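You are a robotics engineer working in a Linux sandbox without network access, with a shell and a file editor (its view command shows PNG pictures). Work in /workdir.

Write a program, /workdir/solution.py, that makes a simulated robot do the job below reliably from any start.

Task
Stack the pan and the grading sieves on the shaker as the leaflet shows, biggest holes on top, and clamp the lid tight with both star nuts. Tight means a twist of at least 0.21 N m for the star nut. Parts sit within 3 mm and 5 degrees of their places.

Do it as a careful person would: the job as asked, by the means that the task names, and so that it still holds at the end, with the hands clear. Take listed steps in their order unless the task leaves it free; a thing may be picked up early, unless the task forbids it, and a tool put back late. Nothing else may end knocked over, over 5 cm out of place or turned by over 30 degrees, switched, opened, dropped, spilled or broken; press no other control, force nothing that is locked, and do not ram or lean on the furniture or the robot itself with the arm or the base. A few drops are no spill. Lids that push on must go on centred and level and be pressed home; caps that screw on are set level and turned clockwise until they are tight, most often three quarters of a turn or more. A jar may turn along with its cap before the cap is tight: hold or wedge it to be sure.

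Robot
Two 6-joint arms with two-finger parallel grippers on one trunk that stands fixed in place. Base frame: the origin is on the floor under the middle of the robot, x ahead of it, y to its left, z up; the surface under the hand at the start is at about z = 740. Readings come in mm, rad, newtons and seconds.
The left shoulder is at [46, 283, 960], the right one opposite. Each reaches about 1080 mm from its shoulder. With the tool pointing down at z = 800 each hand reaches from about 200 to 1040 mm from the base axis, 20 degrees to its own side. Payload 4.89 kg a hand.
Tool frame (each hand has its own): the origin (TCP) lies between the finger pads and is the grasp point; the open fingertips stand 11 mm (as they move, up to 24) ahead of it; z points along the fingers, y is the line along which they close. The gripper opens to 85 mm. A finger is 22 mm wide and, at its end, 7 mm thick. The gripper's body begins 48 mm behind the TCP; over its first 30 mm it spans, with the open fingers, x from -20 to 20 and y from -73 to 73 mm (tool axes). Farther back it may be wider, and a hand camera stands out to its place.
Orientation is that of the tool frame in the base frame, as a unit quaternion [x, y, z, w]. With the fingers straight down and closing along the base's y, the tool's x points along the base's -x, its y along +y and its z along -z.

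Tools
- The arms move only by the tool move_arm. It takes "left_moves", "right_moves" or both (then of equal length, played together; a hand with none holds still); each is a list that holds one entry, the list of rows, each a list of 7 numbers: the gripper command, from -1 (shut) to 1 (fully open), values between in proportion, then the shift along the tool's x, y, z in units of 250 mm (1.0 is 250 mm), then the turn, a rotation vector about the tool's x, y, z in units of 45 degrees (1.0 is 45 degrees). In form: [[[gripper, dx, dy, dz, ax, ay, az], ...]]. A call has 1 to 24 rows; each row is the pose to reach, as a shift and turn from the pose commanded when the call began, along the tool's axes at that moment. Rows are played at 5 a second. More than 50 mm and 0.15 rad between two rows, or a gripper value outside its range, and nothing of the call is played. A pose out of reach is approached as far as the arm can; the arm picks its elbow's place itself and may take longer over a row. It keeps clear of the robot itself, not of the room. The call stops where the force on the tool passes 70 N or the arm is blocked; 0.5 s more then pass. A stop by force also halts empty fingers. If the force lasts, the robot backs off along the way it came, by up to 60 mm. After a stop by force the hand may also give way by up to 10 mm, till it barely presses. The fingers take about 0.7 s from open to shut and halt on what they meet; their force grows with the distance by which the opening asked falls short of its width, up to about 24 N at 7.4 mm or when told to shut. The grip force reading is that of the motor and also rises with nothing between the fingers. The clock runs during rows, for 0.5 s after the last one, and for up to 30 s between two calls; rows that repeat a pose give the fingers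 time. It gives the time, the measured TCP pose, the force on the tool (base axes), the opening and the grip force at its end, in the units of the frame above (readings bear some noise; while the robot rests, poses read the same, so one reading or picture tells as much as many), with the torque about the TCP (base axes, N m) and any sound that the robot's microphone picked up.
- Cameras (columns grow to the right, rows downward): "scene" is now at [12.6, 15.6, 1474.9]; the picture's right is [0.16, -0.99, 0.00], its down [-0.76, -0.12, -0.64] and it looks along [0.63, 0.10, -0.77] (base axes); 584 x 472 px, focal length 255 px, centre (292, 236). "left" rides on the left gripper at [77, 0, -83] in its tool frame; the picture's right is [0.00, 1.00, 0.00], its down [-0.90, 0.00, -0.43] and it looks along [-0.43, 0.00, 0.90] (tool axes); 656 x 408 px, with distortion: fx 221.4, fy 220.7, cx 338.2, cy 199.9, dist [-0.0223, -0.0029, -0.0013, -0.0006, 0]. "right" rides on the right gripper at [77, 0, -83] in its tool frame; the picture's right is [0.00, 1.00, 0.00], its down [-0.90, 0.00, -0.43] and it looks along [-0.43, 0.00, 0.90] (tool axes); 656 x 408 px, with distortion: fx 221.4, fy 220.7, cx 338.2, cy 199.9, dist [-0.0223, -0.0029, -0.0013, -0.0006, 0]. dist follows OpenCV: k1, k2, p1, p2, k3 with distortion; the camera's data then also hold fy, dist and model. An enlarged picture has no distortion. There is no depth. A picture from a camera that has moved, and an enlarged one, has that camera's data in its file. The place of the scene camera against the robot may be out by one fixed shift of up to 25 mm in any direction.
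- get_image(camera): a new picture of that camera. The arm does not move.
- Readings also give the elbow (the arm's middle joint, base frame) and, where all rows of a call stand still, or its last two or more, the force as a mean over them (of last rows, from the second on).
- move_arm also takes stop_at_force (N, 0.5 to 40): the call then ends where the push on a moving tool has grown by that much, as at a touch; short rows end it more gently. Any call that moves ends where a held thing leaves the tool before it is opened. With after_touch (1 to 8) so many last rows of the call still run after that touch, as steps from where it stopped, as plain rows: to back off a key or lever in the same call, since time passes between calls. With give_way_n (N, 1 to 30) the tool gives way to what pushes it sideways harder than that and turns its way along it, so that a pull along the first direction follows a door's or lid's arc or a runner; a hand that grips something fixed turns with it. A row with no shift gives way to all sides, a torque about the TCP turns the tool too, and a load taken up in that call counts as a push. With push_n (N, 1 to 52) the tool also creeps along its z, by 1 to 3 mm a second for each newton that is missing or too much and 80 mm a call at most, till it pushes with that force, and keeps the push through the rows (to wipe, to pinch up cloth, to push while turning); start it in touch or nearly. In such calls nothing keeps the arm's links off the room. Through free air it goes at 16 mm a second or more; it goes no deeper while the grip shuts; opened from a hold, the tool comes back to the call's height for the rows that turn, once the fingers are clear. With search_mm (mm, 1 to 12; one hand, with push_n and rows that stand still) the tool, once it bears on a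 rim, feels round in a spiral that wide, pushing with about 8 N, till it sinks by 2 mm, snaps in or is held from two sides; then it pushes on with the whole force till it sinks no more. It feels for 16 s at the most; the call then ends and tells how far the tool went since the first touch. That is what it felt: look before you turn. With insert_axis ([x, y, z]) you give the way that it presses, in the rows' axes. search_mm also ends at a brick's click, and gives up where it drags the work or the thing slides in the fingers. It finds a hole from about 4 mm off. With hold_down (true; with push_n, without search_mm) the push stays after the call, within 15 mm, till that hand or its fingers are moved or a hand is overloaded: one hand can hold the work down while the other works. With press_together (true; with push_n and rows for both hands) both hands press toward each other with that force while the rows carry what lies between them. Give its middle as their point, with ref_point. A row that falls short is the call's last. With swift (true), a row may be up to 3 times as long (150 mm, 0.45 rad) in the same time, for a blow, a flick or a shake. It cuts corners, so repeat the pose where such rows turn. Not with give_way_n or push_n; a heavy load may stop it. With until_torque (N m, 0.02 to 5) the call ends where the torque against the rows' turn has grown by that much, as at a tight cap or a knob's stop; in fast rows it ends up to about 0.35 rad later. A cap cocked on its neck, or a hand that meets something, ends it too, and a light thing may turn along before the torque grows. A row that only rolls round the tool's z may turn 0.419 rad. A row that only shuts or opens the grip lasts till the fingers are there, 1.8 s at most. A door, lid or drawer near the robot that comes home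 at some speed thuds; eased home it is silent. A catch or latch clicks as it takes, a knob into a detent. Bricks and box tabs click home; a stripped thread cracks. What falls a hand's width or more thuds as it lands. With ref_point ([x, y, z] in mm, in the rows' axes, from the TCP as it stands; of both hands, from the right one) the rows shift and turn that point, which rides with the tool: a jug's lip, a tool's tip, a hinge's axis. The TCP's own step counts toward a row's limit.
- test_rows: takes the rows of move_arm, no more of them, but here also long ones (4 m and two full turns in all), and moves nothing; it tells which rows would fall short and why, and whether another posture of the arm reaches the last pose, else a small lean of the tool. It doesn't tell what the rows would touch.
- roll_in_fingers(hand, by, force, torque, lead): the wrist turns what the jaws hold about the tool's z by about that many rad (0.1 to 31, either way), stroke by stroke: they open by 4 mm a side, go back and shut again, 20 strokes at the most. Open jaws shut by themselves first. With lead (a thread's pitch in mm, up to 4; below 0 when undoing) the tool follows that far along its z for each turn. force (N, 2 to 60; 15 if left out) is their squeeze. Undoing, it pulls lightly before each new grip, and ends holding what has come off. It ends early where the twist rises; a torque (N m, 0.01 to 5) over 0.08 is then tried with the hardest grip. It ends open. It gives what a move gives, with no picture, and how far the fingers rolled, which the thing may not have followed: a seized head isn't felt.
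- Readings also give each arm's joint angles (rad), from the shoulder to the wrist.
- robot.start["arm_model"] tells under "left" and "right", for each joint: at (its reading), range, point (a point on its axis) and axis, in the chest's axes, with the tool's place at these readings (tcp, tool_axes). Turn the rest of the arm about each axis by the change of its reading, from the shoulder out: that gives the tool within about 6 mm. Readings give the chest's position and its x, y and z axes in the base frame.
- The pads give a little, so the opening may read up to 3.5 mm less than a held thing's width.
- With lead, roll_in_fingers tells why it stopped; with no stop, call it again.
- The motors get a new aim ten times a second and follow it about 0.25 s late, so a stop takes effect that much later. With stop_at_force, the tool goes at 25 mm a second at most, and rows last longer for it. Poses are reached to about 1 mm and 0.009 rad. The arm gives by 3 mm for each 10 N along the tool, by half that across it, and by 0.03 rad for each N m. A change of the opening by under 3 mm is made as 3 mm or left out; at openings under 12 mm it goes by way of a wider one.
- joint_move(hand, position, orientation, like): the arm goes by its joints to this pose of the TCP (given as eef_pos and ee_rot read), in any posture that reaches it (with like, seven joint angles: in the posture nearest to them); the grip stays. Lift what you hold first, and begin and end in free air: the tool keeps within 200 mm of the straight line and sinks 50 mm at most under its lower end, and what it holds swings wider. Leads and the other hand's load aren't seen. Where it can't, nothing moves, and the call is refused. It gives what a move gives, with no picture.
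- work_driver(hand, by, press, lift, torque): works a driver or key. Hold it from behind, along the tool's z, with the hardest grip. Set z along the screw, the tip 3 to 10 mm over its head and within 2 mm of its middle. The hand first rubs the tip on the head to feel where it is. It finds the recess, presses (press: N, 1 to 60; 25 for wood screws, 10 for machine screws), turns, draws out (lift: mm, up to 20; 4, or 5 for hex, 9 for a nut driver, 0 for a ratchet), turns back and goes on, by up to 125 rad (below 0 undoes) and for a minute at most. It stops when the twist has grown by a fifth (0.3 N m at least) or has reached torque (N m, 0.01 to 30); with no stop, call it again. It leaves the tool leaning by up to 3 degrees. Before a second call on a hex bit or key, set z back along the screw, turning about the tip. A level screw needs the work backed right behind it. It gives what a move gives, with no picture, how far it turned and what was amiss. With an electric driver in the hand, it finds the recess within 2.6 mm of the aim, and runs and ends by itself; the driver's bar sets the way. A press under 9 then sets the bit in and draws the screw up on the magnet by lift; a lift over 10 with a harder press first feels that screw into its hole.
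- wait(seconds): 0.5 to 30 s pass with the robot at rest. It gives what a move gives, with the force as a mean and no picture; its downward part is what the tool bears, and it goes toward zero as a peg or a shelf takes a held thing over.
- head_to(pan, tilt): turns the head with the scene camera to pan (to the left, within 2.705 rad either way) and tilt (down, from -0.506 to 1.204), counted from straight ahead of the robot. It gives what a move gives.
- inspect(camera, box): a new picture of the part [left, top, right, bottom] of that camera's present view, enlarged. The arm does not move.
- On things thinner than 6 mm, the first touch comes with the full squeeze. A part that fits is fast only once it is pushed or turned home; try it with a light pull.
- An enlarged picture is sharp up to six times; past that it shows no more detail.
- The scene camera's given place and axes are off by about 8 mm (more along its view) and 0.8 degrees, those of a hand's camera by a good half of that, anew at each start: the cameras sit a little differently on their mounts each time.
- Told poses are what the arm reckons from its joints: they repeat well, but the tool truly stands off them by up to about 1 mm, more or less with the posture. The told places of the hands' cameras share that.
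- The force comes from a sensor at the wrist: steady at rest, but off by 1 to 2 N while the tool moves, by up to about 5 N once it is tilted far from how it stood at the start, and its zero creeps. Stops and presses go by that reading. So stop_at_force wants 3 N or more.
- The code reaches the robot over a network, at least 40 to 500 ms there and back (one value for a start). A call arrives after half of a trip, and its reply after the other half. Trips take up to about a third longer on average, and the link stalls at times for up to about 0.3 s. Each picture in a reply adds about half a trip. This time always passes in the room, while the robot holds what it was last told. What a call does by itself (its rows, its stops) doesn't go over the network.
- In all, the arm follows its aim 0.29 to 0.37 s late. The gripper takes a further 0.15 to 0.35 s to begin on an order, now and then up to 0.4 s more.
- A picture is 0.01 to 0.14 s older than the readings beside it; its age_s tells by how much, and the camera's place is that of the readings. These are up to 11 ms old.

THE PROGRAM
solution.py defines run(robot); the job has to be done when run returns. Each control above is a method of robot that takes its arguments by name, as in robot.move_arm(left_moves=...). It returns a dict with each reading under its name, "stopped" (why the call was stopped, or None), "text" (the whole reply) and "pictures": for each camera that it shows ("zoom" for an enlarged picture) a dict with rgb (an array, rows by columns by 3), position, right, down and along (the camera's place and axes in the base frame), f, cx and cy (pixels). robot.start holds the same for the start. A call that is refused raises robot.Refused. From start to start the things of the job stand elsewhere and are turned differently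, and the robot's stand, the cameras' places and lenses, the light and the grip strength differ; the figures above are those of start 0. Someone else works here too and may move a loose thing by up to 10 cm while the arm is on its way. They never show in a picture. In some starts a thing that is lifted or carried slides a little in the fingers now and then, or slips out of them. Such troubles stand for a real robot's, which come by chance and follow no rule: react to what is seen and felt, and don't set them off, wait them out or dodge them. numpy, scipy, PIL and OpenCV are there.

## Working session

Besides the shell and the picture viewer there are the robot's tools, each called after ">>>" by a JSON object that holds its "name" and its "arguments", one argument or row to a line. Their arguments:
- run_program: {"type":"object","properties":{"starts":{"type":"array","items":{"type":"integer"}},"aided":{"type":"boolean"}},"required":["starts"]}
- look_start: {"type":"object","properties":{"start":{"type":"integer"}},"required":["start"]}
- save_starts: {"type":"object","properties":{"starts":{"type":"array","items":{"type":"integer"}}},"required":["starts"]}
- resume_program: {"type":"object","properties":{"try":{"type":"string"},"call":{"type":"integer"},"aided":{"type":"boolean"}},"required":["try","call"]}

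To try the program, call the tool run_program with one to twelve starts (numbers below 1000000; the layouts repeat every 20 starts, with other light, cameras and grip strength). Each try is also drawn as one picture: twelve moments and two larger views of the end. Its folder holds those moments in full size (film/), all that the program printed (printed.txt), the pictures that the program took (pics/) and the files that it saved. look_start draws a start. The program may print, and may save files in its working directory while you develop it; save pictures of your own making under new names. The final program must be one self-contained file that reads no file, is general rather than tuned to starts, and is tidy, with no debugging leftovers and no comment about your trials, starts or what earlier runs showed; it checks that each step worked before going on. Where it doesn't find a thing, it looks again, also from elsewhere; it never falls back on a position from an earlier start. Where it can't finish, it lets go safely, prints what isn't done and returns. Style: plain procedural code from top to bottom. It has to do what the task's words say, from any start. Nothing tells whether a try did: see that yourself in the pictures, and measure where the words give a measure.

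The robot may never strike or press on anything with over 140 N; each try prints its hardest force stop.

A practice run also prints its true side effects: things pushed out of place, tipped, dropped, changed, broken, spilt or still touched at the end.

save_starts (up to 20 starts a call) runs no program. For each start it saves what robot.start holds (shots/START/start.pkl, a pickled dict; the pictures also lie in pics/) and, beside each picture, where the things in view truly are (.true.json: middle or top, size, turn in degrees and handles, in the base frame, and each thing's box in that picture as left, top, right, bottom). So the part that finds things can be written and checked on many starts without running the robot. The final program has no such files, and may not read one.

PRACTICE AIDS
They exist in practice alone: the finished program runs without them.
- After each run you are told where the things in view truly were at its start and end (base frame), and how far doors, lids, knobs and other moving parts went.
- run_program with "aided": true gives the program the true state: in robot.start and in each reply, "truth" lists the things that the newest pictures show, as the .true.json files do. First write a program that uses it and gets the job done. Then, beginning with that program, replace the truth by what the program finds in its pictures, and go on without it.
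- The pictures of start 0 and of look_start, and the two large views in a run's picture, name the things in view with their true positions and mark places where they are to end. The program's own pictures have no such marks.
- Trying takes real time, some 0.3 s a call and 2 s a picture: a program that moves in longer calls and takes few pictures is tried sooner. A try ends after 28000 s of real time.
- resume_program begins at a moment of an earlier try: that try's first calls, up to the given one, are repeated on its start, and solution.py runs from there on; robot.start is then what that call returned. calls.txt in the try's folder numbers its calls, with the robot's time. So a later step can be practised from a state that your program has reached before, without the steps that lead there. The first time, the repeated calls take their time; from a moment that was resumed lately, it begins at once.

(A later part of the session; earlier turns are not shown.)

```bash
cd /workdir; cat src/70_handle.py src/90_run.py
```

```text
# ---------------------------------------------------------------- picking and placing

def seats_of(job, arm, name):
    """The poses in which a part may be put on, each with the obstacle that it then lies on."""
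    shaker = job[arm]["shaker"]
    if name in NUTS:
        return [(spun(raised(post_tip(shaker, post), -NUT_LEAD_IN), np.arange(12) * 30 * DEG), post)
                for post in POSTS if post not in job["done"]]
    turns = np.pi / 2 + np.linspace(0, 2 * np.pi, PARTS[name]["spins"], endpoint=False)
    return [(spun(raised(shaker, STACK_STEP * STACK.index(name)), turns), "stack")]


def way_in(job, name, seats):
    """A part comes in level from the shaker's front, since the posts stand close on both sides."""
    over = raised(seats, PARTS[name]["engages"] + (22 if PARTS[name] is SIEVE else 14))
    return pose(-job["shaker"][:3, 0] * (60 if name in NUTS else 125)) @ over, over


def strain(job, arm, tools, name, bottom):
    """Cost of handling a part whose underside is at bottom: it grows near obstacles and at full stretch."""
    gaps = clearance(job, arm, tools, PARTS[name]["opening"], without=name, floor=bottom + 10)
    cost = 200 * ramp(gaps, 5, 0) + 70 * ramp(gaps, 15, 0) ** 2 + 25 * ramp(gaps, 35, 0)
    return np.where(gaps > 0, cost + 35 * ramp(posture(arm, tools)["spare"], 60, 0) ** 2, np.inf)


def best_seat(job, arm, name, in_hand, start):
    """The seat that is easiest to reach with a part held so, and its cost, for each station in start."""
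    seats, costs, names = [], [], []
    for frames, support in seats_of(job, arm, name):
        tools = np.stack([*np.linspace(*way_in(job, name, frames), 8), frames]) @ np.linalg.inv(in_hand)
        cost = strain(job, arm, tools, name, frames[0, 2, 3]).max(0)
        if name in NUTS:
            cost = np.where(tilt_of(tools[0] @ DOWN) < 10 * DEG, cost, np.inf)
            cost = np.where(np.abs(posture(arm, tools[-1])["roll"]) < 155 * DEG, cost, np.inf)
        seats.append(frames)
        names += [support] * len(frames)
        costs.append(cost + rows_between(start[..., None, :], station_of(arm, tools[0])))
    costs = np.concatenate(costs, -1)
    best = costs.argmin(-1)
    return np.concatenate(seats)[best], np.array(names)[best], costs.min(-1)


def best_grasp(job, name):
    """The arm and tool pose to take a thing with: upright and fit for its seat where that can be."""
    part, frame = PARTS[name], job["things"][name]
    turned = spun(frame, np.linspace(0, 2 * np.pi, part["spins"], endpoint=False))
    choices = []
    for lean in np.array([0, 12, -12, 22, -22, 32, -32, 42, -42]) * DEG:
        for flip in (0, np.pi) if part is SIEVE else (0,):
            pads = spun(pose(np.add(part["grip"], (0, 0, 9 * np.sin(abs(lean)) - 16))), flip) @ DOWN
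            grip = pads @ pose(turn=(0, lean, 0)) @ pose((0, 0, -16))
            tools = turned @ grip
            for arm in ARMS:
                cost = strain(job, arm, np.stack([tools, raised(tools, 35), raised(tools, 70)]), name, frame[2, 3]).max(0)
                if np.isfinite(cost).any():
                    stations = station_of(arm, tools)
                    cost += np.minimum(best_seat(job, arm, name, np.linalg.inv(grip), stations)[2], 350)
                    cost += rows_between(station_of(arm, raised(tool_of(job, arm), -70)), stations) * 1.2
                    cost += (40 + 60 * abs(lean)) * (lean != 0) + 12 * job[arm]["parked"]
                    cost += sum(150 * (rows_between(station_of(arm, miss), stations) < 1.2) for miss in job["misses"])
                    choices.append((cost.min(), arm, tools[cost.argmin()]))
        if choices and min(choice[0] for choice in choices) < 90:
            break
    if not choices:
        raise RuntimeError(f"no hand can take the {name} where it lies")
    return min(choices, key=lambda choice: choice[0])[1:]


def holds(job, arm):
    low, high = PARTS[job[arm]["held"]["name"]]["widths"]
    return low < job["now"][arm + "_width"] < high and "left the tool" not in (job["now"]["stopped"] or "")


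def let_go(job, arm, rise=50):
    """Open the fingers, note where the part was left and draw the hand off it."""
    held, tool = job[arm]["held"], tool_of(job, arm)
    part = PARTS[held["name"]]
    job["things"][held["name"]], job[arm]["held"] = tool @ held["pose"], None
    set_fingers(job, arm, part["opening"] - 4)
    draw_up(job, arm, rise)


def draw_up(job, arm, rise):
    """Raise the tool; at the end of its reach it leans toward the shoulder as it goes."""
    tool = raised(tool_of(job, arm), rise)
    straight(job, arm, within_reach(arm, tool))


def within_reach(arm, tool):
    """The tool pose, leaned toward the arm's shoulder as far as it takes to reach it."""
    axis = unit(np.cross(tool[:3, 3] - shoulder_of(arm), (0, 0, 1)))
    leaned = pose(tool[:3, 3], np.outer(np.arange(30) * DEG, axis)) @ pose(-tool[:3, 3]) @ tool
    return leaned[(posture(arm, leaned)["spare"] > 3).argmax()]


def pick(job, name):
    """Take a thing up, looking again until it lies where the hand is; gives the arm, or None."""
    for _ in range(6):
        if name not in job["things"]:
            search(job, name)
        last = job["things"][name][:3, 3]
        job["fetching at"] = last[0]
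        arm, grasp = best_grasp(job, name)
        if not travel(job, arm, raised(grasp, 70), PARTS[name]["opening"]):
            park(job, arm)
            del job["things"][name]
        elif not locate(job, arm, name):
            job["mistakes"].append((LOOKS[name], last))
            del job["things"][name]
        else:
            best_arm, grasp = best_grasp(job, name)
            off = station_of(arm, raised(grasp, 70)) - station_of(arm, tool_of(job, arm))
            if best_arm == arm and length(off[:3]) < 30 and length(off[3:]) < 35 * DEG:
                if take(job, arm, name, grasp):
                    return arm
                job["misses"].append(grasp)
                return None
    raise RuntimeError(f"the hand cannot get to the {name}")


def take(job, arm, name, grasp):
    """Go down gently around a thing, shut the fingers and lift it; tells whether it came along."""
    if not (straight(job, arm, raised(grasp, 38 if name == "lid" else 30))
            and straight(job, arm, grasp, step=5, stop_at_force=5)):
        if length(relative(tool_of(job, arm), grasp)[:3, 3]) > 4:
            straight(job, arm, raised(grasp, 70))
            return False
    set_fingers(job, arm, 0)
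    job[arm]["held"] = {"name": name, "pose": relative(grasp, job["things"].pop(name))}
    if not holds(job, arm):
        let_go(job, arm, 70)
        return False
    straight(job, arm, raised(grasp, 70), step=20)
    return True


def check_hold(job, arm):
    """Measure how the part sits in the fingers now; tells whether it is still there."""
    held = job[arm]["held"]
    if not holds(job, arm):
        return False
    view = close_up(job, arm, held["name"], tool_of(job, arm) @ held["pose"])
    fits = []
    for scale in (1, 2.5):
        spread = np.multiply(PARTS[held["name"]]["slides"], scale)
        fits.append(fit_thing(view, held["name"], view["tool"] @ held["pose"], spread, view["tool"] @ pose((0, 0, 15))))
        if fits[-1][1] > 0.65:
            break
    frame, quality = max(fits, key=lambda fit: fit[1])
    if quality > 0.4:
        held["pose"] = relative(view["tool"], frame)
    return quality > 0.4


def tool_for(job, arm, frame):
    """The tool pose that brings the held part to a pose."""
    return frame @ np.linalg.inv(job[arm]["held"]["pose"])


def height_over(job, arm, frame):
    return (tool_of(job, arm) @ job[arm]["held"]["pose"])[2, 3] - frame[2, 3]


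def set_aside(job, arm):
    """Put the held part down on a free spot among the parts' first places that both hands reach."""
    held, first = job[arm]["held"], job["first places"]
    part = PARTS[held["name"]]
    spots = (first[:, None] + np.linspace(0, 0.5, 4)[:, None, None, None] * (first - first[:, None])).reshape(-1, 3)
    spots[:, 2] = job[arm]["shaker"][2, 3] - DECK_HEIGHT
    room = block_gaps(job, spots, floor=spots[0, 2] + 5) - max(block[0] + block[2] for block in part["blocks"])
    far = np.max([length((spots - shoulder_of(side))[:, :2]) for side in ARMS], 0)
    merit = (np.minimum(room, 70) - 0.5 * np.maximum(far - 780, 0) - 0.03 * length(spots - tool_of(job, arm)[:3, 3])
             - 0.2 * np.maximum(spots[:, 0] - job["shaker"][0, 3] + 120, 0))
    for index in [index for index in np.argsort(-merit) if room[index] > 15][:40]:
        tools = tool_for(job, arm, spun(pose(spots[index]), np.arange(24) * 15 * DEG))
        cost = strain(job, arm, np.stack([tools, raised(tools, 70)]), held["name"], spots[index, 2]).max(0)
        cost += rows_between(station_of(arm, tool_of(job, arm)), station_of(arm, tools))
        if np.isfinite(cost.min()):
            frame = tools[cost.argmin()] @ held["pose"]
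            if travel(job, arm, tool_for(job, arm, raised(frame, 70))):
                check_hold(job, arm)
                if straight(job, arm, tool_for(job, arm, raised(frame, 15))):
                    straight(job, arm, tool_for(job, arm, raised(frame, -2)), step=3, stop_at_force=4)
                let_go(job, arm, 70)
                return
        if not holds(job, arm):
            return
    raise RuntimeError(f"there is no free spot for the {held['name']}")


def aim_at_post(job, arm, seat):
    """A nut's seat, moved to where the camera now sees the post's tip."""
    tip = raised(seat, NUT_LEAD_IN)
    found, quality = fit_thing(close_up(job, arm, "post", tip, 16), "post", tip, (0.8, 0.8, 0, 0, 0, 0))
    return raised(found, -NUT_LEAD_IN) if quality > 0.6 and length((found - tip)[:3, 3]) < 2.5 else seat


def lower_in(job, arm, name, seat):
    """Lower the held part into its seat, feeling for it if it catches; tells whether it went home."""
    over = way_in(job, name, seat)[1]
    for _ in range(3):
        if not (straight(job, arm, tool_for(job, arm, over), step=30) and check_hold(job, arm)):
            return False
        if not straight(job, arm, tool_for(job, arm, raised(seat, PARTS[name]["engages"] + 4))):
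            return False
        straight(job, arm, tool_for(job, arm, raised(seat, -1.5)), step=2.2, stop_at_force=4)
        if holds(job, arm) and height_over(job, arm, seat) > 3:
            down = relative(tool_of(job, arm), seat)[:3, 2] * -1
            send(job, arm, pose(np.zeros((4, 3))), 0, push_n=5, search_mm=3, insert_axis=down.tolist())
        if not holds(job, arm):
            return False
        if height_over(job, arm, seat) <= 3:
            return True
        straight(job, arm, raised(tool_of(job, arm), -height_over(job, arm, over)), step=10)
    return False


def sits_right(job, arm, name, seat):
    """Look at a part that was let go in its seat."""
    guess = job["things"][name]
    frame, quality = fit_thing(close_up(job, arm, name, guess), name, guess, (1.5, 1.5, 2.5, 0.04, 0.04, 0.04))
    job["things"][name] = frame
    off = relative(seat, frame)
    return quality > 0.4 and length(off[:2, 3]) < 2.5 and abs(off[2, 3]) < 2.5 and tilt_of(off) < 2.5 * DEG


def find_fallen(job, arm):
    """After a slip: open the fingers and look for the part under the hand."""
    name = job[arm]["held"]["name"]
    let_go(job, arm, 60)
    job["things"][name] = pose(table_under(job, job["things"][name][:3, 3]))
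    if not locate(job, arm, name):
        del job["things"][name]


def put_on(job, name):
    """Bring a part to its seat and let it go there; gives the arm that did it and what it sits on."""
    for _ in range(7):
        arm = pick(job, name)
        if arm is None:
            continue
        seat, support, cost = best_seat(job, arm, name, job[arm]["held"]["pose"], station_of(arm, tool_of(job, arm)))
        if (np.isfinite(cost) and holds(job, arm)
                and travel(job, arm, tool_for(job, arm, way_in(job, name, seat)[0])) and check_hold(job, arm)):
            if name in NUTS:
                seat = aim_at_post(job, arm, seat)
            if lower_in(job, arm, name, seat):
                if name in NUTS:
                    job["things"][name], job[arm]["held"] = seat, None
                    set_fingers(job, arm, NUT["opening"])
                    straight(job, arm, nut_grip(job, arm, name))
                    return arm, support
                let_go(job, arm, 45)
                if sits_right(job, arm, name, seat):
                    return arm, support
                continue
        if holds(job, arm):
            set_aside(job, arm)
        if job[arm]["held"]:
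            find_fallen(job, arm)
    raise RuntimeError(f"the {name} does not go into its place")


# ---------------------------------------------------------------- the job

def new_job(robot):
    scene = robot.start["pictures"]["scene"]
    job = {"robot": robot, "now": robot.start, "scene": make_view(scene, told_camera(scene)),
           "scene shift": np.zeros(3), "things": {}, "fetching at": 0, "mistakes": [], "misses": [],
           "done": [], "twists": {}}
    for arm in ARMS:
        picture = robot.start["pictures"][arm]
        job[arm] = {"lens": make_view(picture, None), "mount": relative(tool_of(job, arm), told_camera(picture)),
                    "bias": np.zeros(3), "correction": pose(), "width": 85.0, "held": None, "parked": False}
    return job


def stand_clear(job):
    """Put down what is still held, open the fingers and take both hands away."""
    for arm in ARMS:
        if job[arm]["held"]:
            set_aside(job, arm)
        if job[arm]["width"] < 1:
            set_fingers(job, arm, NUT["opening"])
            draw_up(job, arm, 45)
        park(job, arm)


def run(robot):
    job = new_job(robot)
    try:
        survey(job)
        for name in STACK:
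            put_on(job, name)
            job["done"].append(name)
            if name != "lid":
                del job["things"][name]
        clamp(job)
    except (RuntimeError, robot.Refused) as trouble:
        print("Stopped:", trouble)
    try:
        if "shaker" in job:
            stand_clear(job)
    except (RuntimeError, robot.Refused) as trouble:
        print("The hands are not clear:", trouble)
    for name in PARTS:
        twist = job["twists"].get(name, 0)
        if name not in job["done"]:
            print(f"Not done: the {name} is not in its place.")
        elif name in NUTS:
            print(f"The {name} holds {twist:.2f} N m." if twist >= TIGHT else f"Not done: the {name} is not tight.")
```

```bash
cd /workdir; cat src/80_nuts.py; cat dev/x_cycle.py; cat build.sh
```

```text
# ---------------------------------------------------------------- the star nuts

STROKE = 300 * DEG


def roll_rows(angle, width, lead=0.0, rest=0):
    """Rows that roll the tool about its z, clockwise from above, advancing by lead for each turn."""
    angles = np.linspace(0, angle, int(abs(angle) / ROW_ROLL) + 2)[1:]
    rows = np.zeros((len(angles), 7))
    rows[:, 0], rows[:, 3], rows[:, 6] = width / 42.5 - 1, angles / (2 * np.pi) * lead / 250, angles / (45 * DEG)
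    return np.vstack([rows] + rest * [rows[-1]])


def roll_of(job, arm):
    return posture(arm, tool_of(job, arm))["roll"]


def nut_grip(job, arm, name):
    """The upright tool pose around a nut on its post, with the wrist rolled as it is now."""
    return spun(pose(job["things"][name][:3, 3] + NUT["grip"]), yaw_of(tool_of(job, arm) @ DOWN)) @ DOWN


def regrip(job, arm, name):
    """Open, wind the wrist back and shut on the nut again; gives the torque read with open fingers."""
    back = roll_rows(-STROKE / 2 - roll_of(job, arm), NUT["opening"], rest=1)
    send_rows(job, arm, np.vstack([roll_rows(0, NUT["opening"]), back]))
    off = (nut_grip(job, arm, name) - tool_of(job, arm))[:3, 3]
    if length(off * (1, 1, 0.5)) > 1.2:
        straight(job, arm, nut_grip(job, arm, name))
    zero = job["now"][arm + "_ft_torque"][2]
    set_fingers(job, arm, 0)
    if not NUT["widths"][0] < job["now"][arm + "_width"] < NUT["widths"][1]:
        raise RuntimeError(f"the {name} is not on its post")
    return zero


def turn_nut(job, arm, name, angle, **options):
    """Turn the gripped nut down its thread; tells whether it went all the way."""
    before = roll_of(job, arm)
    whole = send_rows(job, arm, roll_rows(angle, 0, THREAD_PITCH, rest=2), **options)
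    job["things"][name] = raised(job["things"][name], (before - roll_of(job, arm)) / (2 * np.pi) * THREAD_PITCH)
    return whole


def start_thread(job, arm, name):
    """Turn the nut under a light push until a light pull no longer lifts it."""
    seat, pull = job["things"][name], np.outer((0.5, 1, 1), (0, 0, -4))
    for _ in range(4):
        job["things"][name] = seat
        regrip(job, arm, name)
        turn_nut(job, arm, name, STROKE, push_n=3)
        before = tool_of(job, arm)
        send(job, arm, pose(pull), 0)
        rise = (tool_of(job, arm) - before)[2, 3]
        send(job, arm, pose(-pull), 0)
        if rise < 2:
            return
    raise RuntimeError(f"the {name}'s thread does not take")


def run_down(job, arm, name, lowest):
    """Spin the nut down until it is snug or its underside is at the height lowest."""
    for _ in range(12):
        angle = (job["things"][name][2, 3] - lowest) / THREAD_PITCH * 2 * np.pi
        if angle < 0.5:
            return
        regrip(job, arm, name)
        if not turn_nut(job, arm, name, min(angle, STROKE), until_torque=SNUG):
            return


def tighten(job, arm, name):
    """Turn the nut on step by step, reading the twist at rest; gives the highest twist that it held.

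    The fingers ride over the lobes of a tight nut, so that the twist rises and falls.
    """
    place, twists = job["things"][name], []
    for _ in range(6):
        zero = regrip(job, arm, name)
        for _ in range(30):
            step = 0.8 if len(twists) > 2 and max(twists[-3:]) < 0.6 * SNUG else 0.2
            if roll_of(job, arm) + step > STROKE / 2:
                break
            turn_nut(job, arm, name, step)
            twists.append(job["now"][arm + "_ft_torque"][2] - zero)
            if twists[-1] >= TIGHTEN_TO or sum(twist > TIGHT + 0.03 for twist in twists) > 11:
                job["things"][name] = place
                return max(twists)
    return max(twists)


def leave_nut(job, arm, name):
    """Take the hand off a nut and look how far over the lid's bar it stands; gives that gap."""
    set_fingers(job, arm, NUT["opening"])
    draw_up(job, arm, 45)
    guess = job["things"][name]
    frame, quality = fit_thing(close_up(job, arm, name, guess), name, guess, (0.6, 0.6, 4, 0.01, 0.01, 0.3))
    if quality > 0.5:
        job["things"][name] = raised(guess, (frame - guess)[2, 3])
    return job["things"][name][2, 3] - bar_height(job, arm)


def go_to_nut(job, arm, name):
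    """Put the open fingers around a nut on its post, with the wrist wound back."""
    grip = nut_grip(job, arm, name)
    grip = spun(grip, -STROKE / 2 - posture(arm, grip)["roll"])
    if not (travel(job, arm, within_reach(arm, raised(grip, 45)), NUT["opening"])
            and straight(job, arm, within_reach(arm, raised(grip, 22)))
            and straight(job, arm, grip, step=5, stop_at_force=8)):
        raise RuntimeError(f"the hand cannot get to the {name} on its post")


def bar_height(job, arm):
    return job[arm]["shaker"][2, 3] + STACK_STEP * STACK.index("lid") + BAR_TOP


def clamp(job):
    """Screw both nuts down. The first stops just short of the lid, as one nut alone would tip it."""
    arms = {}
    for name in NUTS:
        arm, post = put_on(job, name)
        arms[name] = arm
        job["done"] += [name, post]
        start_thread(job, arm, name)
        if name == NUTS[0]:
            run_down(job, arm, name, bar_height(job, arm) + 1.0)
        else:
            run_down(job, arm, name, bar_height(job, arm) - 1.0)
            tighten(job, arm, name)
        leave_nut(job, arm, name)
    for name in NUTS:
        go_to_nut(job, arms[name], name)
        twist = tighten(job, arms[name], name)
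        if leave_nut(job, arms[name], name) > 4:
            raise RuntimeError(f"the {name} sticks above the lid")
        job["twists"][name] = twist

def _stack(job):
    sh = job["shaker"][:2, 3]
    T = [t for t in job["now"].get("truth") or [] if t["name"] in ("catch pan", "grading sieve") and np.linalg.norm(t["centre"][:2] - sh) < 40]
    return [(*t["centre"], t["yaw"], t["tilt"]) for t in T]
def _cycles(job, arm, name, count, f):
    rng = np.random.default_rng(int(abs(job["shaker"][0, 3]) * 1000))
    tool = tool_of(job, arm); sh = job[arm]["shaker"]; lev = STACK.index(name)
    yaw = yaw_of(tool @ DOWN); nominal = spun(pose(sh[:3, 3] + (0, 0, 28 * lev + 35)), yaw) @ DOWN
    side = np.sign(relative(nominal, tool)[1, 3]); nominal = nominal @ pose((0, 50.2 * side, 0))
    for k in range(count):
        rec = {"lev": lev, "d": float(rng.choice([0, 1.0])), "h": float(rng.choice([-1.5, 1.5, 4]))}
        def note(key): rec[key] = (_stack(job), job["now"][arm + "_ft_force"], bool(job["now"]["stopped"]), _T["n"], job["now"][arm + "_eef_pos"])
        straight(job, arm, nominal); note("start")
        send(job, arm, pose(np.zeros((1, 3))), 0); note("close")
        a = rng.uniform(0, 7); aim = pose(rec["d"] * np.array([np.cos(a), np.sin(a), 0])) @ nominal
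        follow(job, arm, station_of(arm, np.stack([tool_of(job, arm), raised(nominal, 10), raised(aim, 10)])), step=6); note("lift")
        straight(job, arm, raised(aim, rec["h"]), step=2.2, stop_at_force=4); note("down")
        set_fingers(job, arm, 22); note("open")
        f.write(_json.dumps(rec, default=lambda o: o.tolist()) + "\n"); f.flush()
        S = _stack(job)
        if any(abs(s[2] - 801 - 28 * i) > 1 for i, s in enumerate(S)):
            print("bad", lev, k, rec["d"], rec["h"], S[0], S[-1])
            if S[0][2] < 799 or any(abs(s[2] - 801 - 28 * i) > 2 for i, s in enumerate(S[:-1])): return False
    draw_up(job, arm, 45)
    return True
def _run(robot):
    job = new_job(robot); survey(job); f = open("cycles.jsonl", "w")
    for name, count in zip(STACK, (35, 0, 25, 0, 0, 30)):
        arm, _ = put_on(job, name)
        if count and not _cycles(job, arm, name, count, f): return
        job["done"].append(name); del job["things"][name]
#!/bin/sh
cd /workdir; if [ "$1" = final ]; then cat src/*.py > solution.py; else cat src/*.py dev/trace.py "$@" > solution.py; fi; python3 -m py_compile solution.py && wc -l solution.py
```

```bash
cd /workdir; cat > dev/cyc.py <<'E'
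import json,sys,glob,numpy as np
np.set_printoptions(precision=1,suppress=True,linewidth=200)
for d in sorted(glob.glob(f'/workdir/runs/{sys.argv[1]}*')):
    try: R=[json.loads(l) for l in open(d+'/cycles.jsonl')]
    except Exception as e: print(d,e); continue
    print(d,len(R))
    P=[r for r in R if r['lev']==0]
    for k,r in enumerate(P[:int(sys.argv[2])]):
        print(k,'d',r['d'],'h',r['h'])
        for key in ('start','close','lift','down','open'):
            S,F,st,n,tcp=r[key]
            print('   ',key,n,np.array(S[0]) if S else None,np.array(F),st,np.array(tcp))
E
python3 dev/cyc.py 014 3; cat dev/lg.py; cat dev/tr.py; cat dev/trace.py
```

```text
/workdir/runs/014_start15 35
0 d 1.0 h 1.5
    start 50 [670. -10. 801. 111.   0.] [-0.2 -0.5  0.1] False [622.1 -23.5 819.3]
    close 51 [670. -10. 802. 111.   0.] [-0.3 -0.5 -0.1] False [622.  -23.4 819.4]
    lift 52 [669.  -9. 811. 112.   0.] [ 0.1 -0.3 -1.2] False [620.9 -22.8 828.8]
    down 53 [670.  -9. 806. 111.   0.] [ 0.4 -0.2 -0.1] True [621.2 -23.  823.5]
    open 54 [670. -10. 801. 111.   0.] [ 0.1 -0.4  0.8] False [621.2 -23.1 823.5]
1 d 0.0 h 4.0
    start 55 [670. -10. 801. 111.   0.] [ 0.3 -0.8  0.7] False [621.2 -22.8 818.2]
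    close 56 [670. -10. 802. 112.   0.] [ 0.6 -1.9  0.5] False [621.3 -23.1 818.1]
    lift 57 [670.  -9. 812. 112.   1.] [ 0.   0.  -1.4] False [622.4 -23.  829.2]
    down 58 [669.  -9. 807. 112.   0.] [-0.9 -0.3 -1.4] False [621.3 -23.2 823.6]
    open 59 [663.  -3. 801. 117.   7.] [-0.1 -0.9  0. ] False [621.4 -23.1 823.4]
2 d 0.0 h 1.5
    start 60 [663.  -3. 801. 117.   7.] [-0.3  0.1  0.1] False [622.4 -22.9 818.3]
    close 61 [663.  -3. 801. 117.   7.] [-17.7   2.4   0.6] False [616.5 -21.1 816.4]
    lift 62 [663.  -3. 801. 117.   7.] [-25.9   3.8  -6.1] False [617.4 -22.2 826.3]
    down 63 [663.  -3. 801. 117.   7.] [-3.2  1.6 -1.6] True [616.6 -21.7 826.6]
    open 64 [663.  -3. 801. 117.   7.] [ 0.  -0.4  0.2] False [615.6 -20.2 826.5]
/workdir/runs/014_start16 35
0 d 0.0 h -1.5
    start 66 [620. -60. 801. 165.   0.] [-0.1  0.2  0.9] False [571.1 -73.6 818.5]
    close 67 [619. -60. 802. 165.   0.] [0.2 0.3 1.1] False [571.2 -73.6 818.6]
    lift 68 [620. -60. 812. 165.   0.] [-0.3 -0.3 -1.3] False [571.4 -73.5 829.4]
    down 69 [620. -60. 802. 165.   0.] [-0.6  0.3  2.5] False [571.7 -73.5 818.7]
    open 70 [620. -60. 801. 165.   0.] [-0.3 -0.1  0.3] False [571.7 -73.4 817.7]
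1 d 0.0 h -1.5
    start 71 [620. -60. 801. 165.   0.] [-0.3 -0.3  0.1] False [571.5 -73.6 819.9]
    close 72 [620. -60. 802. 165.   0.] [0.  0.2 0.7] False [571.5 -73.6 819.9]
    lift 73 [619. -60. 811. 165.   0.] [ 0.3 -0.3 -1.1] False [571.1 -73.6 829.1]
    down 74 [620. -60. 802. 165.   0.] [-0.2 -0.5  1.3] True [571.6 -73.4 819.8]
    open 75 [620. -60. 801. 165.   0.] [-0.1 -0.1  0.6] False [571.6 -73.4 819.8]
2 d 0.0 h 4.0
    start 76 [620. -60. 801. 165.   0.] [-0.2 -0.3  0.5] False [571.6 -73.4 819.8]
    close 77 [620. -60. 802. 165.   0.] [-0.3  0.   0.3] False [571.5 -73.5 819.2]
    lift 78 [619. -60. 811. 165.   0.] [-0.3  0.3 -1.6] False [571.2 -73.6 829.1]
    down 79 [619. -60. 806. 165.   0.] [-0.5  0.1 -1.2] False [571.1 -73.6 823.8]
    open 80 [620. -60. 801. 165.   0.] [-0.5  0.2  0. ] False [571.6 -73.5 823.7]
/workdir/runs/014_start17 35
0 d 0.0 h 1.5
    start 50 [619.  40. 801. -41.   0.] [ 0.  -0.5  0.6] False [571.2  26.8 819.2]
    close 51 [619.  39. 801. -42.   0.] [0.3 0.1 0.5] False [571.4  26.9 819.4]
    lift 52 [619.  39. 811. -42.   0.] [ 0.1  0.3 -1.6] False [571.2  27.  829. ]
    down 53 [620.  39. 803. -42.   1.] [-0.2  0.2 -0.9] False [571.5  26.6 820.9]
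    open 54 [620.  39. 801. -42.   0.] [ 0.1 -0.1  0.3] False [571.5  26.6 821. ]
1 d 0.0 h -1.5
    start 55 [620.  39. 801. -42.   0.] [-0.3  0.4 -0.3] False [571.4  26.5 819.2]
    close 56 [620.  39. 802. -42.   0.] [ 0.3  1.  -0.1] False [571.5  26.7 819.2]
    lift 57 [620.  39. 811. -42.   1.] [-0.4  0.4 -0.8] False [571.6  26.8 828.9]
    down 58 [620.  39. 802. -42.   0.] [ 0.5 -0.2  0.8] False [571.4  26.7 819.1]
    open 59 [620.  39. 801. -42.   0.] [ 0.2 -0.7  0. ] False [571.3  26.7 818.3]
2 d 1.0 h 1.5
    start 60 [620.  39. 801. -42.   0.] [-0.4  0.4  0.2] False [571.5  26.8 819.4]
    close 61 [620.  39. 802. -43.   0.] [0.5 2.1 0.1] False [571.6  27.1 819.4]
    lift 62 [620.  38. 811. -42.   0.] [-0.2  0.2 -1.7] False [571.4  25.7 829.1]
    down 63 [620.  39. 806. -42.   0.] [-0.5  0.1 -0.9] True [572.4  26.2 823.3]
    open 64 [620.  40. 801. -42.   0.] [-0.5  0.1  0.2] False [572.4  26.2 823.4]
/workdir/runs/014_start18 35
0 d 1.0 h -1.5
    start 50 [720.  90. 801. -22.   0.] [-1.2  0.1  0.7] False [672.6  78.9 818.3]
    close 51 [720.  90. 801. -22.   0.] [-2.5 -1.9  0.5] False [672.3  78.6 818.2]
    lift 52 [721.  90. 811. -22.   1.] [-2.1 -0.3 -1.2] False [672.8  78.7 828.7]
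    down 53 [720.  90. 801. -22.   0.] [-0.5  0.2  1.6] False [672.2  78.7 818.2]
    open 54 [720.  90. 801. -22.   0.] [-1.2 -0.4  0.2] False [672.2  78.5 817.2]
1 d 1.0 h 4.0
    start 55 [720.  90. 801. -22.   0.] [-1.3 -0.3  0.4] False [672.1  78.5 818.3]
    close 56 [720.  90. 802. -22.   0.] [-1.5 -0.3  0. ] False [672.1  78.4 818.3]
    lift 57 [720.  91. 811. -22.   1.] [-0.4  0.4 -1.4] False [672.1  79.9 828.1]
    down 58 [719.  91. 806. -22.   0.] [-1.2 -0.3 -0.7] False [670.9  79.3 823.2]
    open 59 [712.  94. 805. -18.  12.] [-1.5 -0.1 -0.1] False [670.9  79.3 823.1]
2 d 1.0 h 4.0
    start 60 [712.  94. 805. -18.  12.] [-1.6  0.5  0.2] False [672.3  78.5 817.8]
    close 61 [712.  94. 805. -18.  12.] [-24.4  -9.4   6. ] False [665.2  78.  817.5]
    lift 62 [712.  94. 805. -18.  12.] [-8.8 -3.3  4.2] True [664.9  78.3 820.2]
    down 63 [712.  94. 805. -18.  12.] [-4.9  0.   0.9] True [664.4  78.8 819.8]
    open 64 [712.  94. 805. -18.  12.] [-0.2  0.2 -0.1] False [664.4  78.9 819.9]
/workdir/runs/014_start19 35
0 d 1.0 h -1.5
    start 67 [620.  40. 801. -35.   0.] [ 0.8 -0.3  0.2] False [571.   27.4 818.9]
    close 68 [620.  40. 802. -33.   0.] [ 1.5 -1.5  0.1] False [571.4  27.1 818.9]
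    lift 69 [620.  42. 812. -33.   0.] [ 0.4  0.  -1.7] False [571.8  28.3 829.3]
    down 70 [620.  42. 806. -33.   1.] [ 0.1 -0.4 -1. ] True [572.   28.3 822.8]
    open 71 [616.  48. 801. -27.   7.] [ 0.1 -0.4  0.2] False [572.   28.2 822.9]
1 d 0.0 h 4.0
    start 72 [616.  48. 801. -27.   7.] [ 0.3 -0.3 -0.1] False [571.2  28.  819.9]
    close 73 [616.  48. 801. -27.   7.] [-1.7  9.7 -0.5] False [568.9  31.  819.7]
    lift 74 [616.  48. 801. -27.   7.] [-6.1 15.9 -2.6] False [569.6  30.3 827.8]
    down 75 [616.  48. 801. -27.   7.] [-1.7  4.1  0. ] True [569.   31.6 828.3]
    open 76 [616.  48. 801. -27.   7.] [ 0.6  0.  -0.3] False [568.7  33.  828.1]
2 d 0.0 h -1.5
    start 77 [616.  48. 801. -27.   7.] [0.4 0.3 0.6] False [572.2  24.7 819.5]
    close 78 [616.  48. 801. -27.   7.] [-4.5 14.   1.5] False [570.   29.8 820.5]
    lift 79 [616.  48. 801. -27.   7.] [-4.4 20.1 -3.6] False [570.1  29.7 827.6]
    down 80 [616.  48. 801. -27.   7.] [-3.2  3.7 -0.6] True [569.1  31.2 827.7]
    open 81 [616.  48. 801. -27.   7.] [ 0.4 -0.2 -0.3] False [568.8  32.4 827.5]
/workdir/runs/014_start20 35
0 d 1.0 h 4.0
    start 50 [670.  89. 801. 128.   0.] [0.1 0.6 0.1] False [622.2  77.4 819.1]
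    close 51 [670.  90. 801. 129.   0.] [0.1 0.  0.4] False [622.2  77.3 819.1]
    lift 52 [669.  89. 812. 129.   0.] [ 0.   0.8 -1.4] False [621.5  75.9 829.2]
    down 53 [669.  90. 806. 129.   0.] [ 0.3  0.1 -0.8] False [621.2  76.8 823.7]
    open 54 [658. 100. 807. 136.   8.] [-0.3  0.9  0.1] False [621.   76.8 823.9]
1 d 1.0 h 1.5
    start 55 [659. 101. 807. 136.   0.] [-0.8  1.   2. ] False [622.9  77.3 820.6]
    close 56 [670.  90. 803. 120.   2.] [0.1 0.4 0.3] False [622.3  77.6 819.2]
    lift 57 [669.  90. 814. 120.   2.] [ 0.3  0.1 -1.1] False [621.2  77.5 829.3]
    down 58 [669.  89. 807. 120.   1.] [-0.2  1.7  0. ] False [620.5  76.3 822.2]
    open 59 [672.  81. 805. 117.  11.] [ 0.1 -1.1  4.2] False [620.5  76.3 821.7]
2 d 0.0 h 4.0
    start 60 [672.  81. 805. 117.  11.] [0.1 0.  3. ] False [622.3  77.  821.5]
    close 61 [670.  90. 802. 115.   0.] [0.7 1.  2. ] False [621.7  76.9 819.6]
    lift 62 [670.  90. 811. 114.   0.] [ 0.2  0.5 -0.9] False [621.7  77.7 829.3]
    down 63 [670.  90. 805. 115.   0.] [-0.3  0.4 -1. ] False [622.2  77.6 823.6]
    open 64 [670.  90. 801. 115.   0.] [-0.3  0.2  0.6] False [622.2  77.5 823.3]
/workdir/runs/014_start22 90
0 d 1.0 h 4.0
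    start 50 [ 770.   40.  801. -130.    0.] [0.8 0.  0.2] False [721.2  27.  817.1]
    close 51 [ 770.   40.  801. -130.    0.] [ 0.4 -0.4  0.3] False [721.2  26.9 817.2]
    lift 52 [ 768.   41.  812. -130.    0.] [ 0.5  0.1 -1.2] False [719.9  27.9 827.1]
    down 53 [ 768.   41.  806. -130.    0.] [ 0.1  0.  -1. ] False [719.9  27.6 821.7]
    open 54 [774.  31. 806. 119.   7.] [ 0.2 -0.1 -0.2] False [720.6  28.3 822. ]
1 d 1.0 h -1.5
    start 55 [775.  31. 806. 119.   7.] [ 0.4 -0.2  1.5] False [720.2  27.3 817.3]
    close 56 [769.  40. 804. 132.   2.] [ 1.3 -0.2  0.4] False [720.4  27.2 816.9]
    lift 57 [771.  40. 814. 132.   3.] [ 0.7 -0.2 -1.1] False [722.   26.6 827.7]
    down 58 [770.  40. 803. 132.   2.] [-0.1  0.4 -0.1] False [721.6  26.3 816.8]
    open 59 [770.  39. 801. 132.   0.] [ 0.7 -0.2  0.4] False [721.8  26.4 815.9]
2 d 1.0 h -1.5
    start 60 [770.  39. 801. 132.   0.] [ 0.7 -0.1 -0.5] False [720.7  27.6 818.1]
    close 61 [769.  40. 802. 133.   0.] [0.3 0.1 0.8] False [720.3  27.3 817.9]
    lift 62 [770.  40. 810. 133.   1.] [ 0.3 -0.3 -1.7] False [721.2  27.1 827.1]
    down 63 [771.  40. 805. 133.   1.] [ 0.5  0.4 -1. ] True [721.6  27.1 820.7]
    open 64 [771.  40. 801. 133.   0.] [ 0.9  0.1 -0.4] False [721.6  27.1 820.6]
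/workdir/runs/014_start26 0
import sys,json,glob,numpy as np
d=sorted(glob.glob(f'/workdir/runs/{sys.argv[1]}*'))[0]; R=[tuple(map(int,a.split('-'))) for a in sys.argv[2:]]
for l in open(d+'/log.jsonl'):
    e=json.loads(l); r=e['r']; kw=e['kw']
    if any(a<=e['n']<=b for a,b in R) and e['name']=='move_arm':
        h='left' if 'left_moves' in kw else 'right'; rows=np.array(kw.pop(h+'_moves')[0]); x=rows[-1]
        print(e['n'],r['time_s'],h[0],len(rows),'dz%.1f rz%.2f'%(x[3]*250,x[6]*np.pi/4),*kw.values(),'|',*r[h+'_eef_pos'],'q',r[h+'_joint angles'][6],'F',*r[h+'_ft_force'],'T',r[h+'_ft_torque'][2],'w',r[h+'_width'],'STOP' if r['stopped'] else '')
import sys,json,glob
d=sorted(glob.glob(f'/workdir/runs/{sys.argv[1]}*'))[0]; N=list(map(int,sys.argv[2:]))
for l in open(d+'/log.jsonl'):
    e=json.loads(l)
    if e['n'] in N: print(e['n'],' | '.join('%s %d %d z%d-%d y%d t%d'%(t['name'].split()[-1],*t['centre'][:2],*t['foot_top_z'],t['yaw'],t['tilt']) for t in e['r'].get('truth') or [] if 'tilt' in t))


# ======== development tracing
import json as _json, time as _time
np.set_printoptions(suppress=True, linewidth=220, precision=1)
_T = {"job": None, "depth": 0, "n": 0, "truth": [], "f": None}
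def _out(*a):
    t = _T["job"]["now"]["time_s"] if _T["job"] else 0
    _T["f"].write("%6.1f #%d %s%s\n" % (t, _T["n"], " " * _T["depth"], " ".join(str(x) for x in a))); _T["f"].flush()
def _s(x):
    if isinstance(x, np.ndarray) and x.shape == (4, 4):
        u = x if x[2, 2] > 0 else x @ DOWN
        return "<%s y%.1f t%.1f>" % (x[:3, 3], yaw_of(u) / DEG, tilt_of(u) / DEG)
    if isinstance(x, dict): return ""
    if isinstance(x, (tuple, list)): return "(" + " ".join(_s(y) for y in x[:9]) + ")"
    if isinstance(x, (float, np.floating)): return "%.2f" % x
    return str(x).replace("\n", "")[:260]
class _Log:
    def __init__(s, robot):
        s.r = robot; s.start = robot.start; s.Refused = robot.Refused; s.f = open('log.jsonl', 'w'); s.put('start', {}, robot.start)
    def put(s, name, kw, r):
        d = {k: v for k, v in r.items() if k != 'pictures'}
        s.f.write(_json.dumps(dict(n=_T["n"], name=name, kw=kw, r=d), default=lambda o: o.tolist() if hasattr(o, 'tolist') else str(o)) + '\n'); s.f.flush()
    def __getattr__(s, name):
        def call(**kw):
            r = getattr(s.r, name)(**kw); _T["n"] += 1; s.put(name, kw, r)
            if r.get("pictures"): _T["truth"] = r.get("truth") or []
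            if r.get("stopped"): _out("! stopped", r["stopped"][:90])
            if "out of reach" in r["text"] or "search_mm" in kw: _out("! text", [l for l in r["text"].split("\n") if not l.startswith(('left_', 'right_', 'chest', 'head', 'time'))])
            return r
        return call
def _near(frame):
    if not _T["truth"]: return ""
    t = min(_T["truth"], key=lambda t: np.linalg.norm(np.array(t['centre']) - frame[:3, 3] - [0, 0, 15]))
    return "TRUE %s %s y%s t%s" % (t['centre'][:2], t['foot_top_z'], t['yaw'], t['tilt'])
def _wrap(name, enter=False):
    f = globals()[name]
    def g(*a, **k):
        if enter: _out(">", name, _s(a)); _T["depth"] += 1
        t = _time.process_time()
        try: r = f(*a, **k)
        finally: _T["depth"] -= enter
        more = ""
        if name == "new_job": _T["job"] = r
        job = _T["job"]
        if name == "fit_thing":
            more = _near(r[0]) if a[1] not in ("shaker", "post") else _s(a[2])
            import pickle; v = {k2: x for k2, x in a[0].items() if k2 not in ("edges", "colours", "rgb")}
            with open("fits.pkl", "ab") as fh: pickle.dump((_T["n"], v, a[1:], r), fh)
            a = a[1:2]
        if name == "calibrate":
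            h = job[a[1]]; more = "bias %s corr %s %s shaker %s" % (h["bias"], h["correction"][:3, 3], Rotation.from_matrix(h["correction"][:3, :3]).as_rotvec() * 1000, _s(h["shaker"]))
        if name == "survey": more = {k2: _s(v[:2, 3]) for k2, v in job["things"].items()}
        if name == "check_hold" and job[a[1]]["held"]: more = _s(job[a[1]]["held"]["pose"])
        if name in ("turn_nut", "take", "set_fingers"): n = job["now"]; more = "z %s F %s T %s w %s %s" % (n[a[1] + "_eef_pos"][2], n[a[1] + "_ft_force"], n[a[1] + "_ft_torque"][2], n[a[1] + "_width"], n[a[1] + "_finger_force"])
        if name == "assign": more = [(n_, round(float(max(s[0] for s in a[1] if s[1] == n_)), 2)) for n_ in {s[1] for s in a[1]}]; a = ()
        _out(name, _s(a), "->", _s(r), more, "cpu %.1f" % (_time.process_time() - t) if _time.process_time() - t > 1 else "")
        return r
    globals()[name] = g
for _n in ("survey", "put_on", "search", "set_aside", "find_fallen", "start_thread", "run_down", "tighten", "calibrate"): _wrap(_n, True)
for _n in ("new_job", "fit_thing", "best_grasp", "travel", "locate", "take", "check_hold", "height_over", "sits_right", "leave_nut", "turn_nut", "assign"): _wrap(_n)
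_run = run
def run(robot):
    _T["f"] = open("trace.txt", "w"); t = _time.time()
    _run(_Log(robot)); print("real %.0f s, cpu %.0f s" % (_time.time() - t, _time.process_time()))
```

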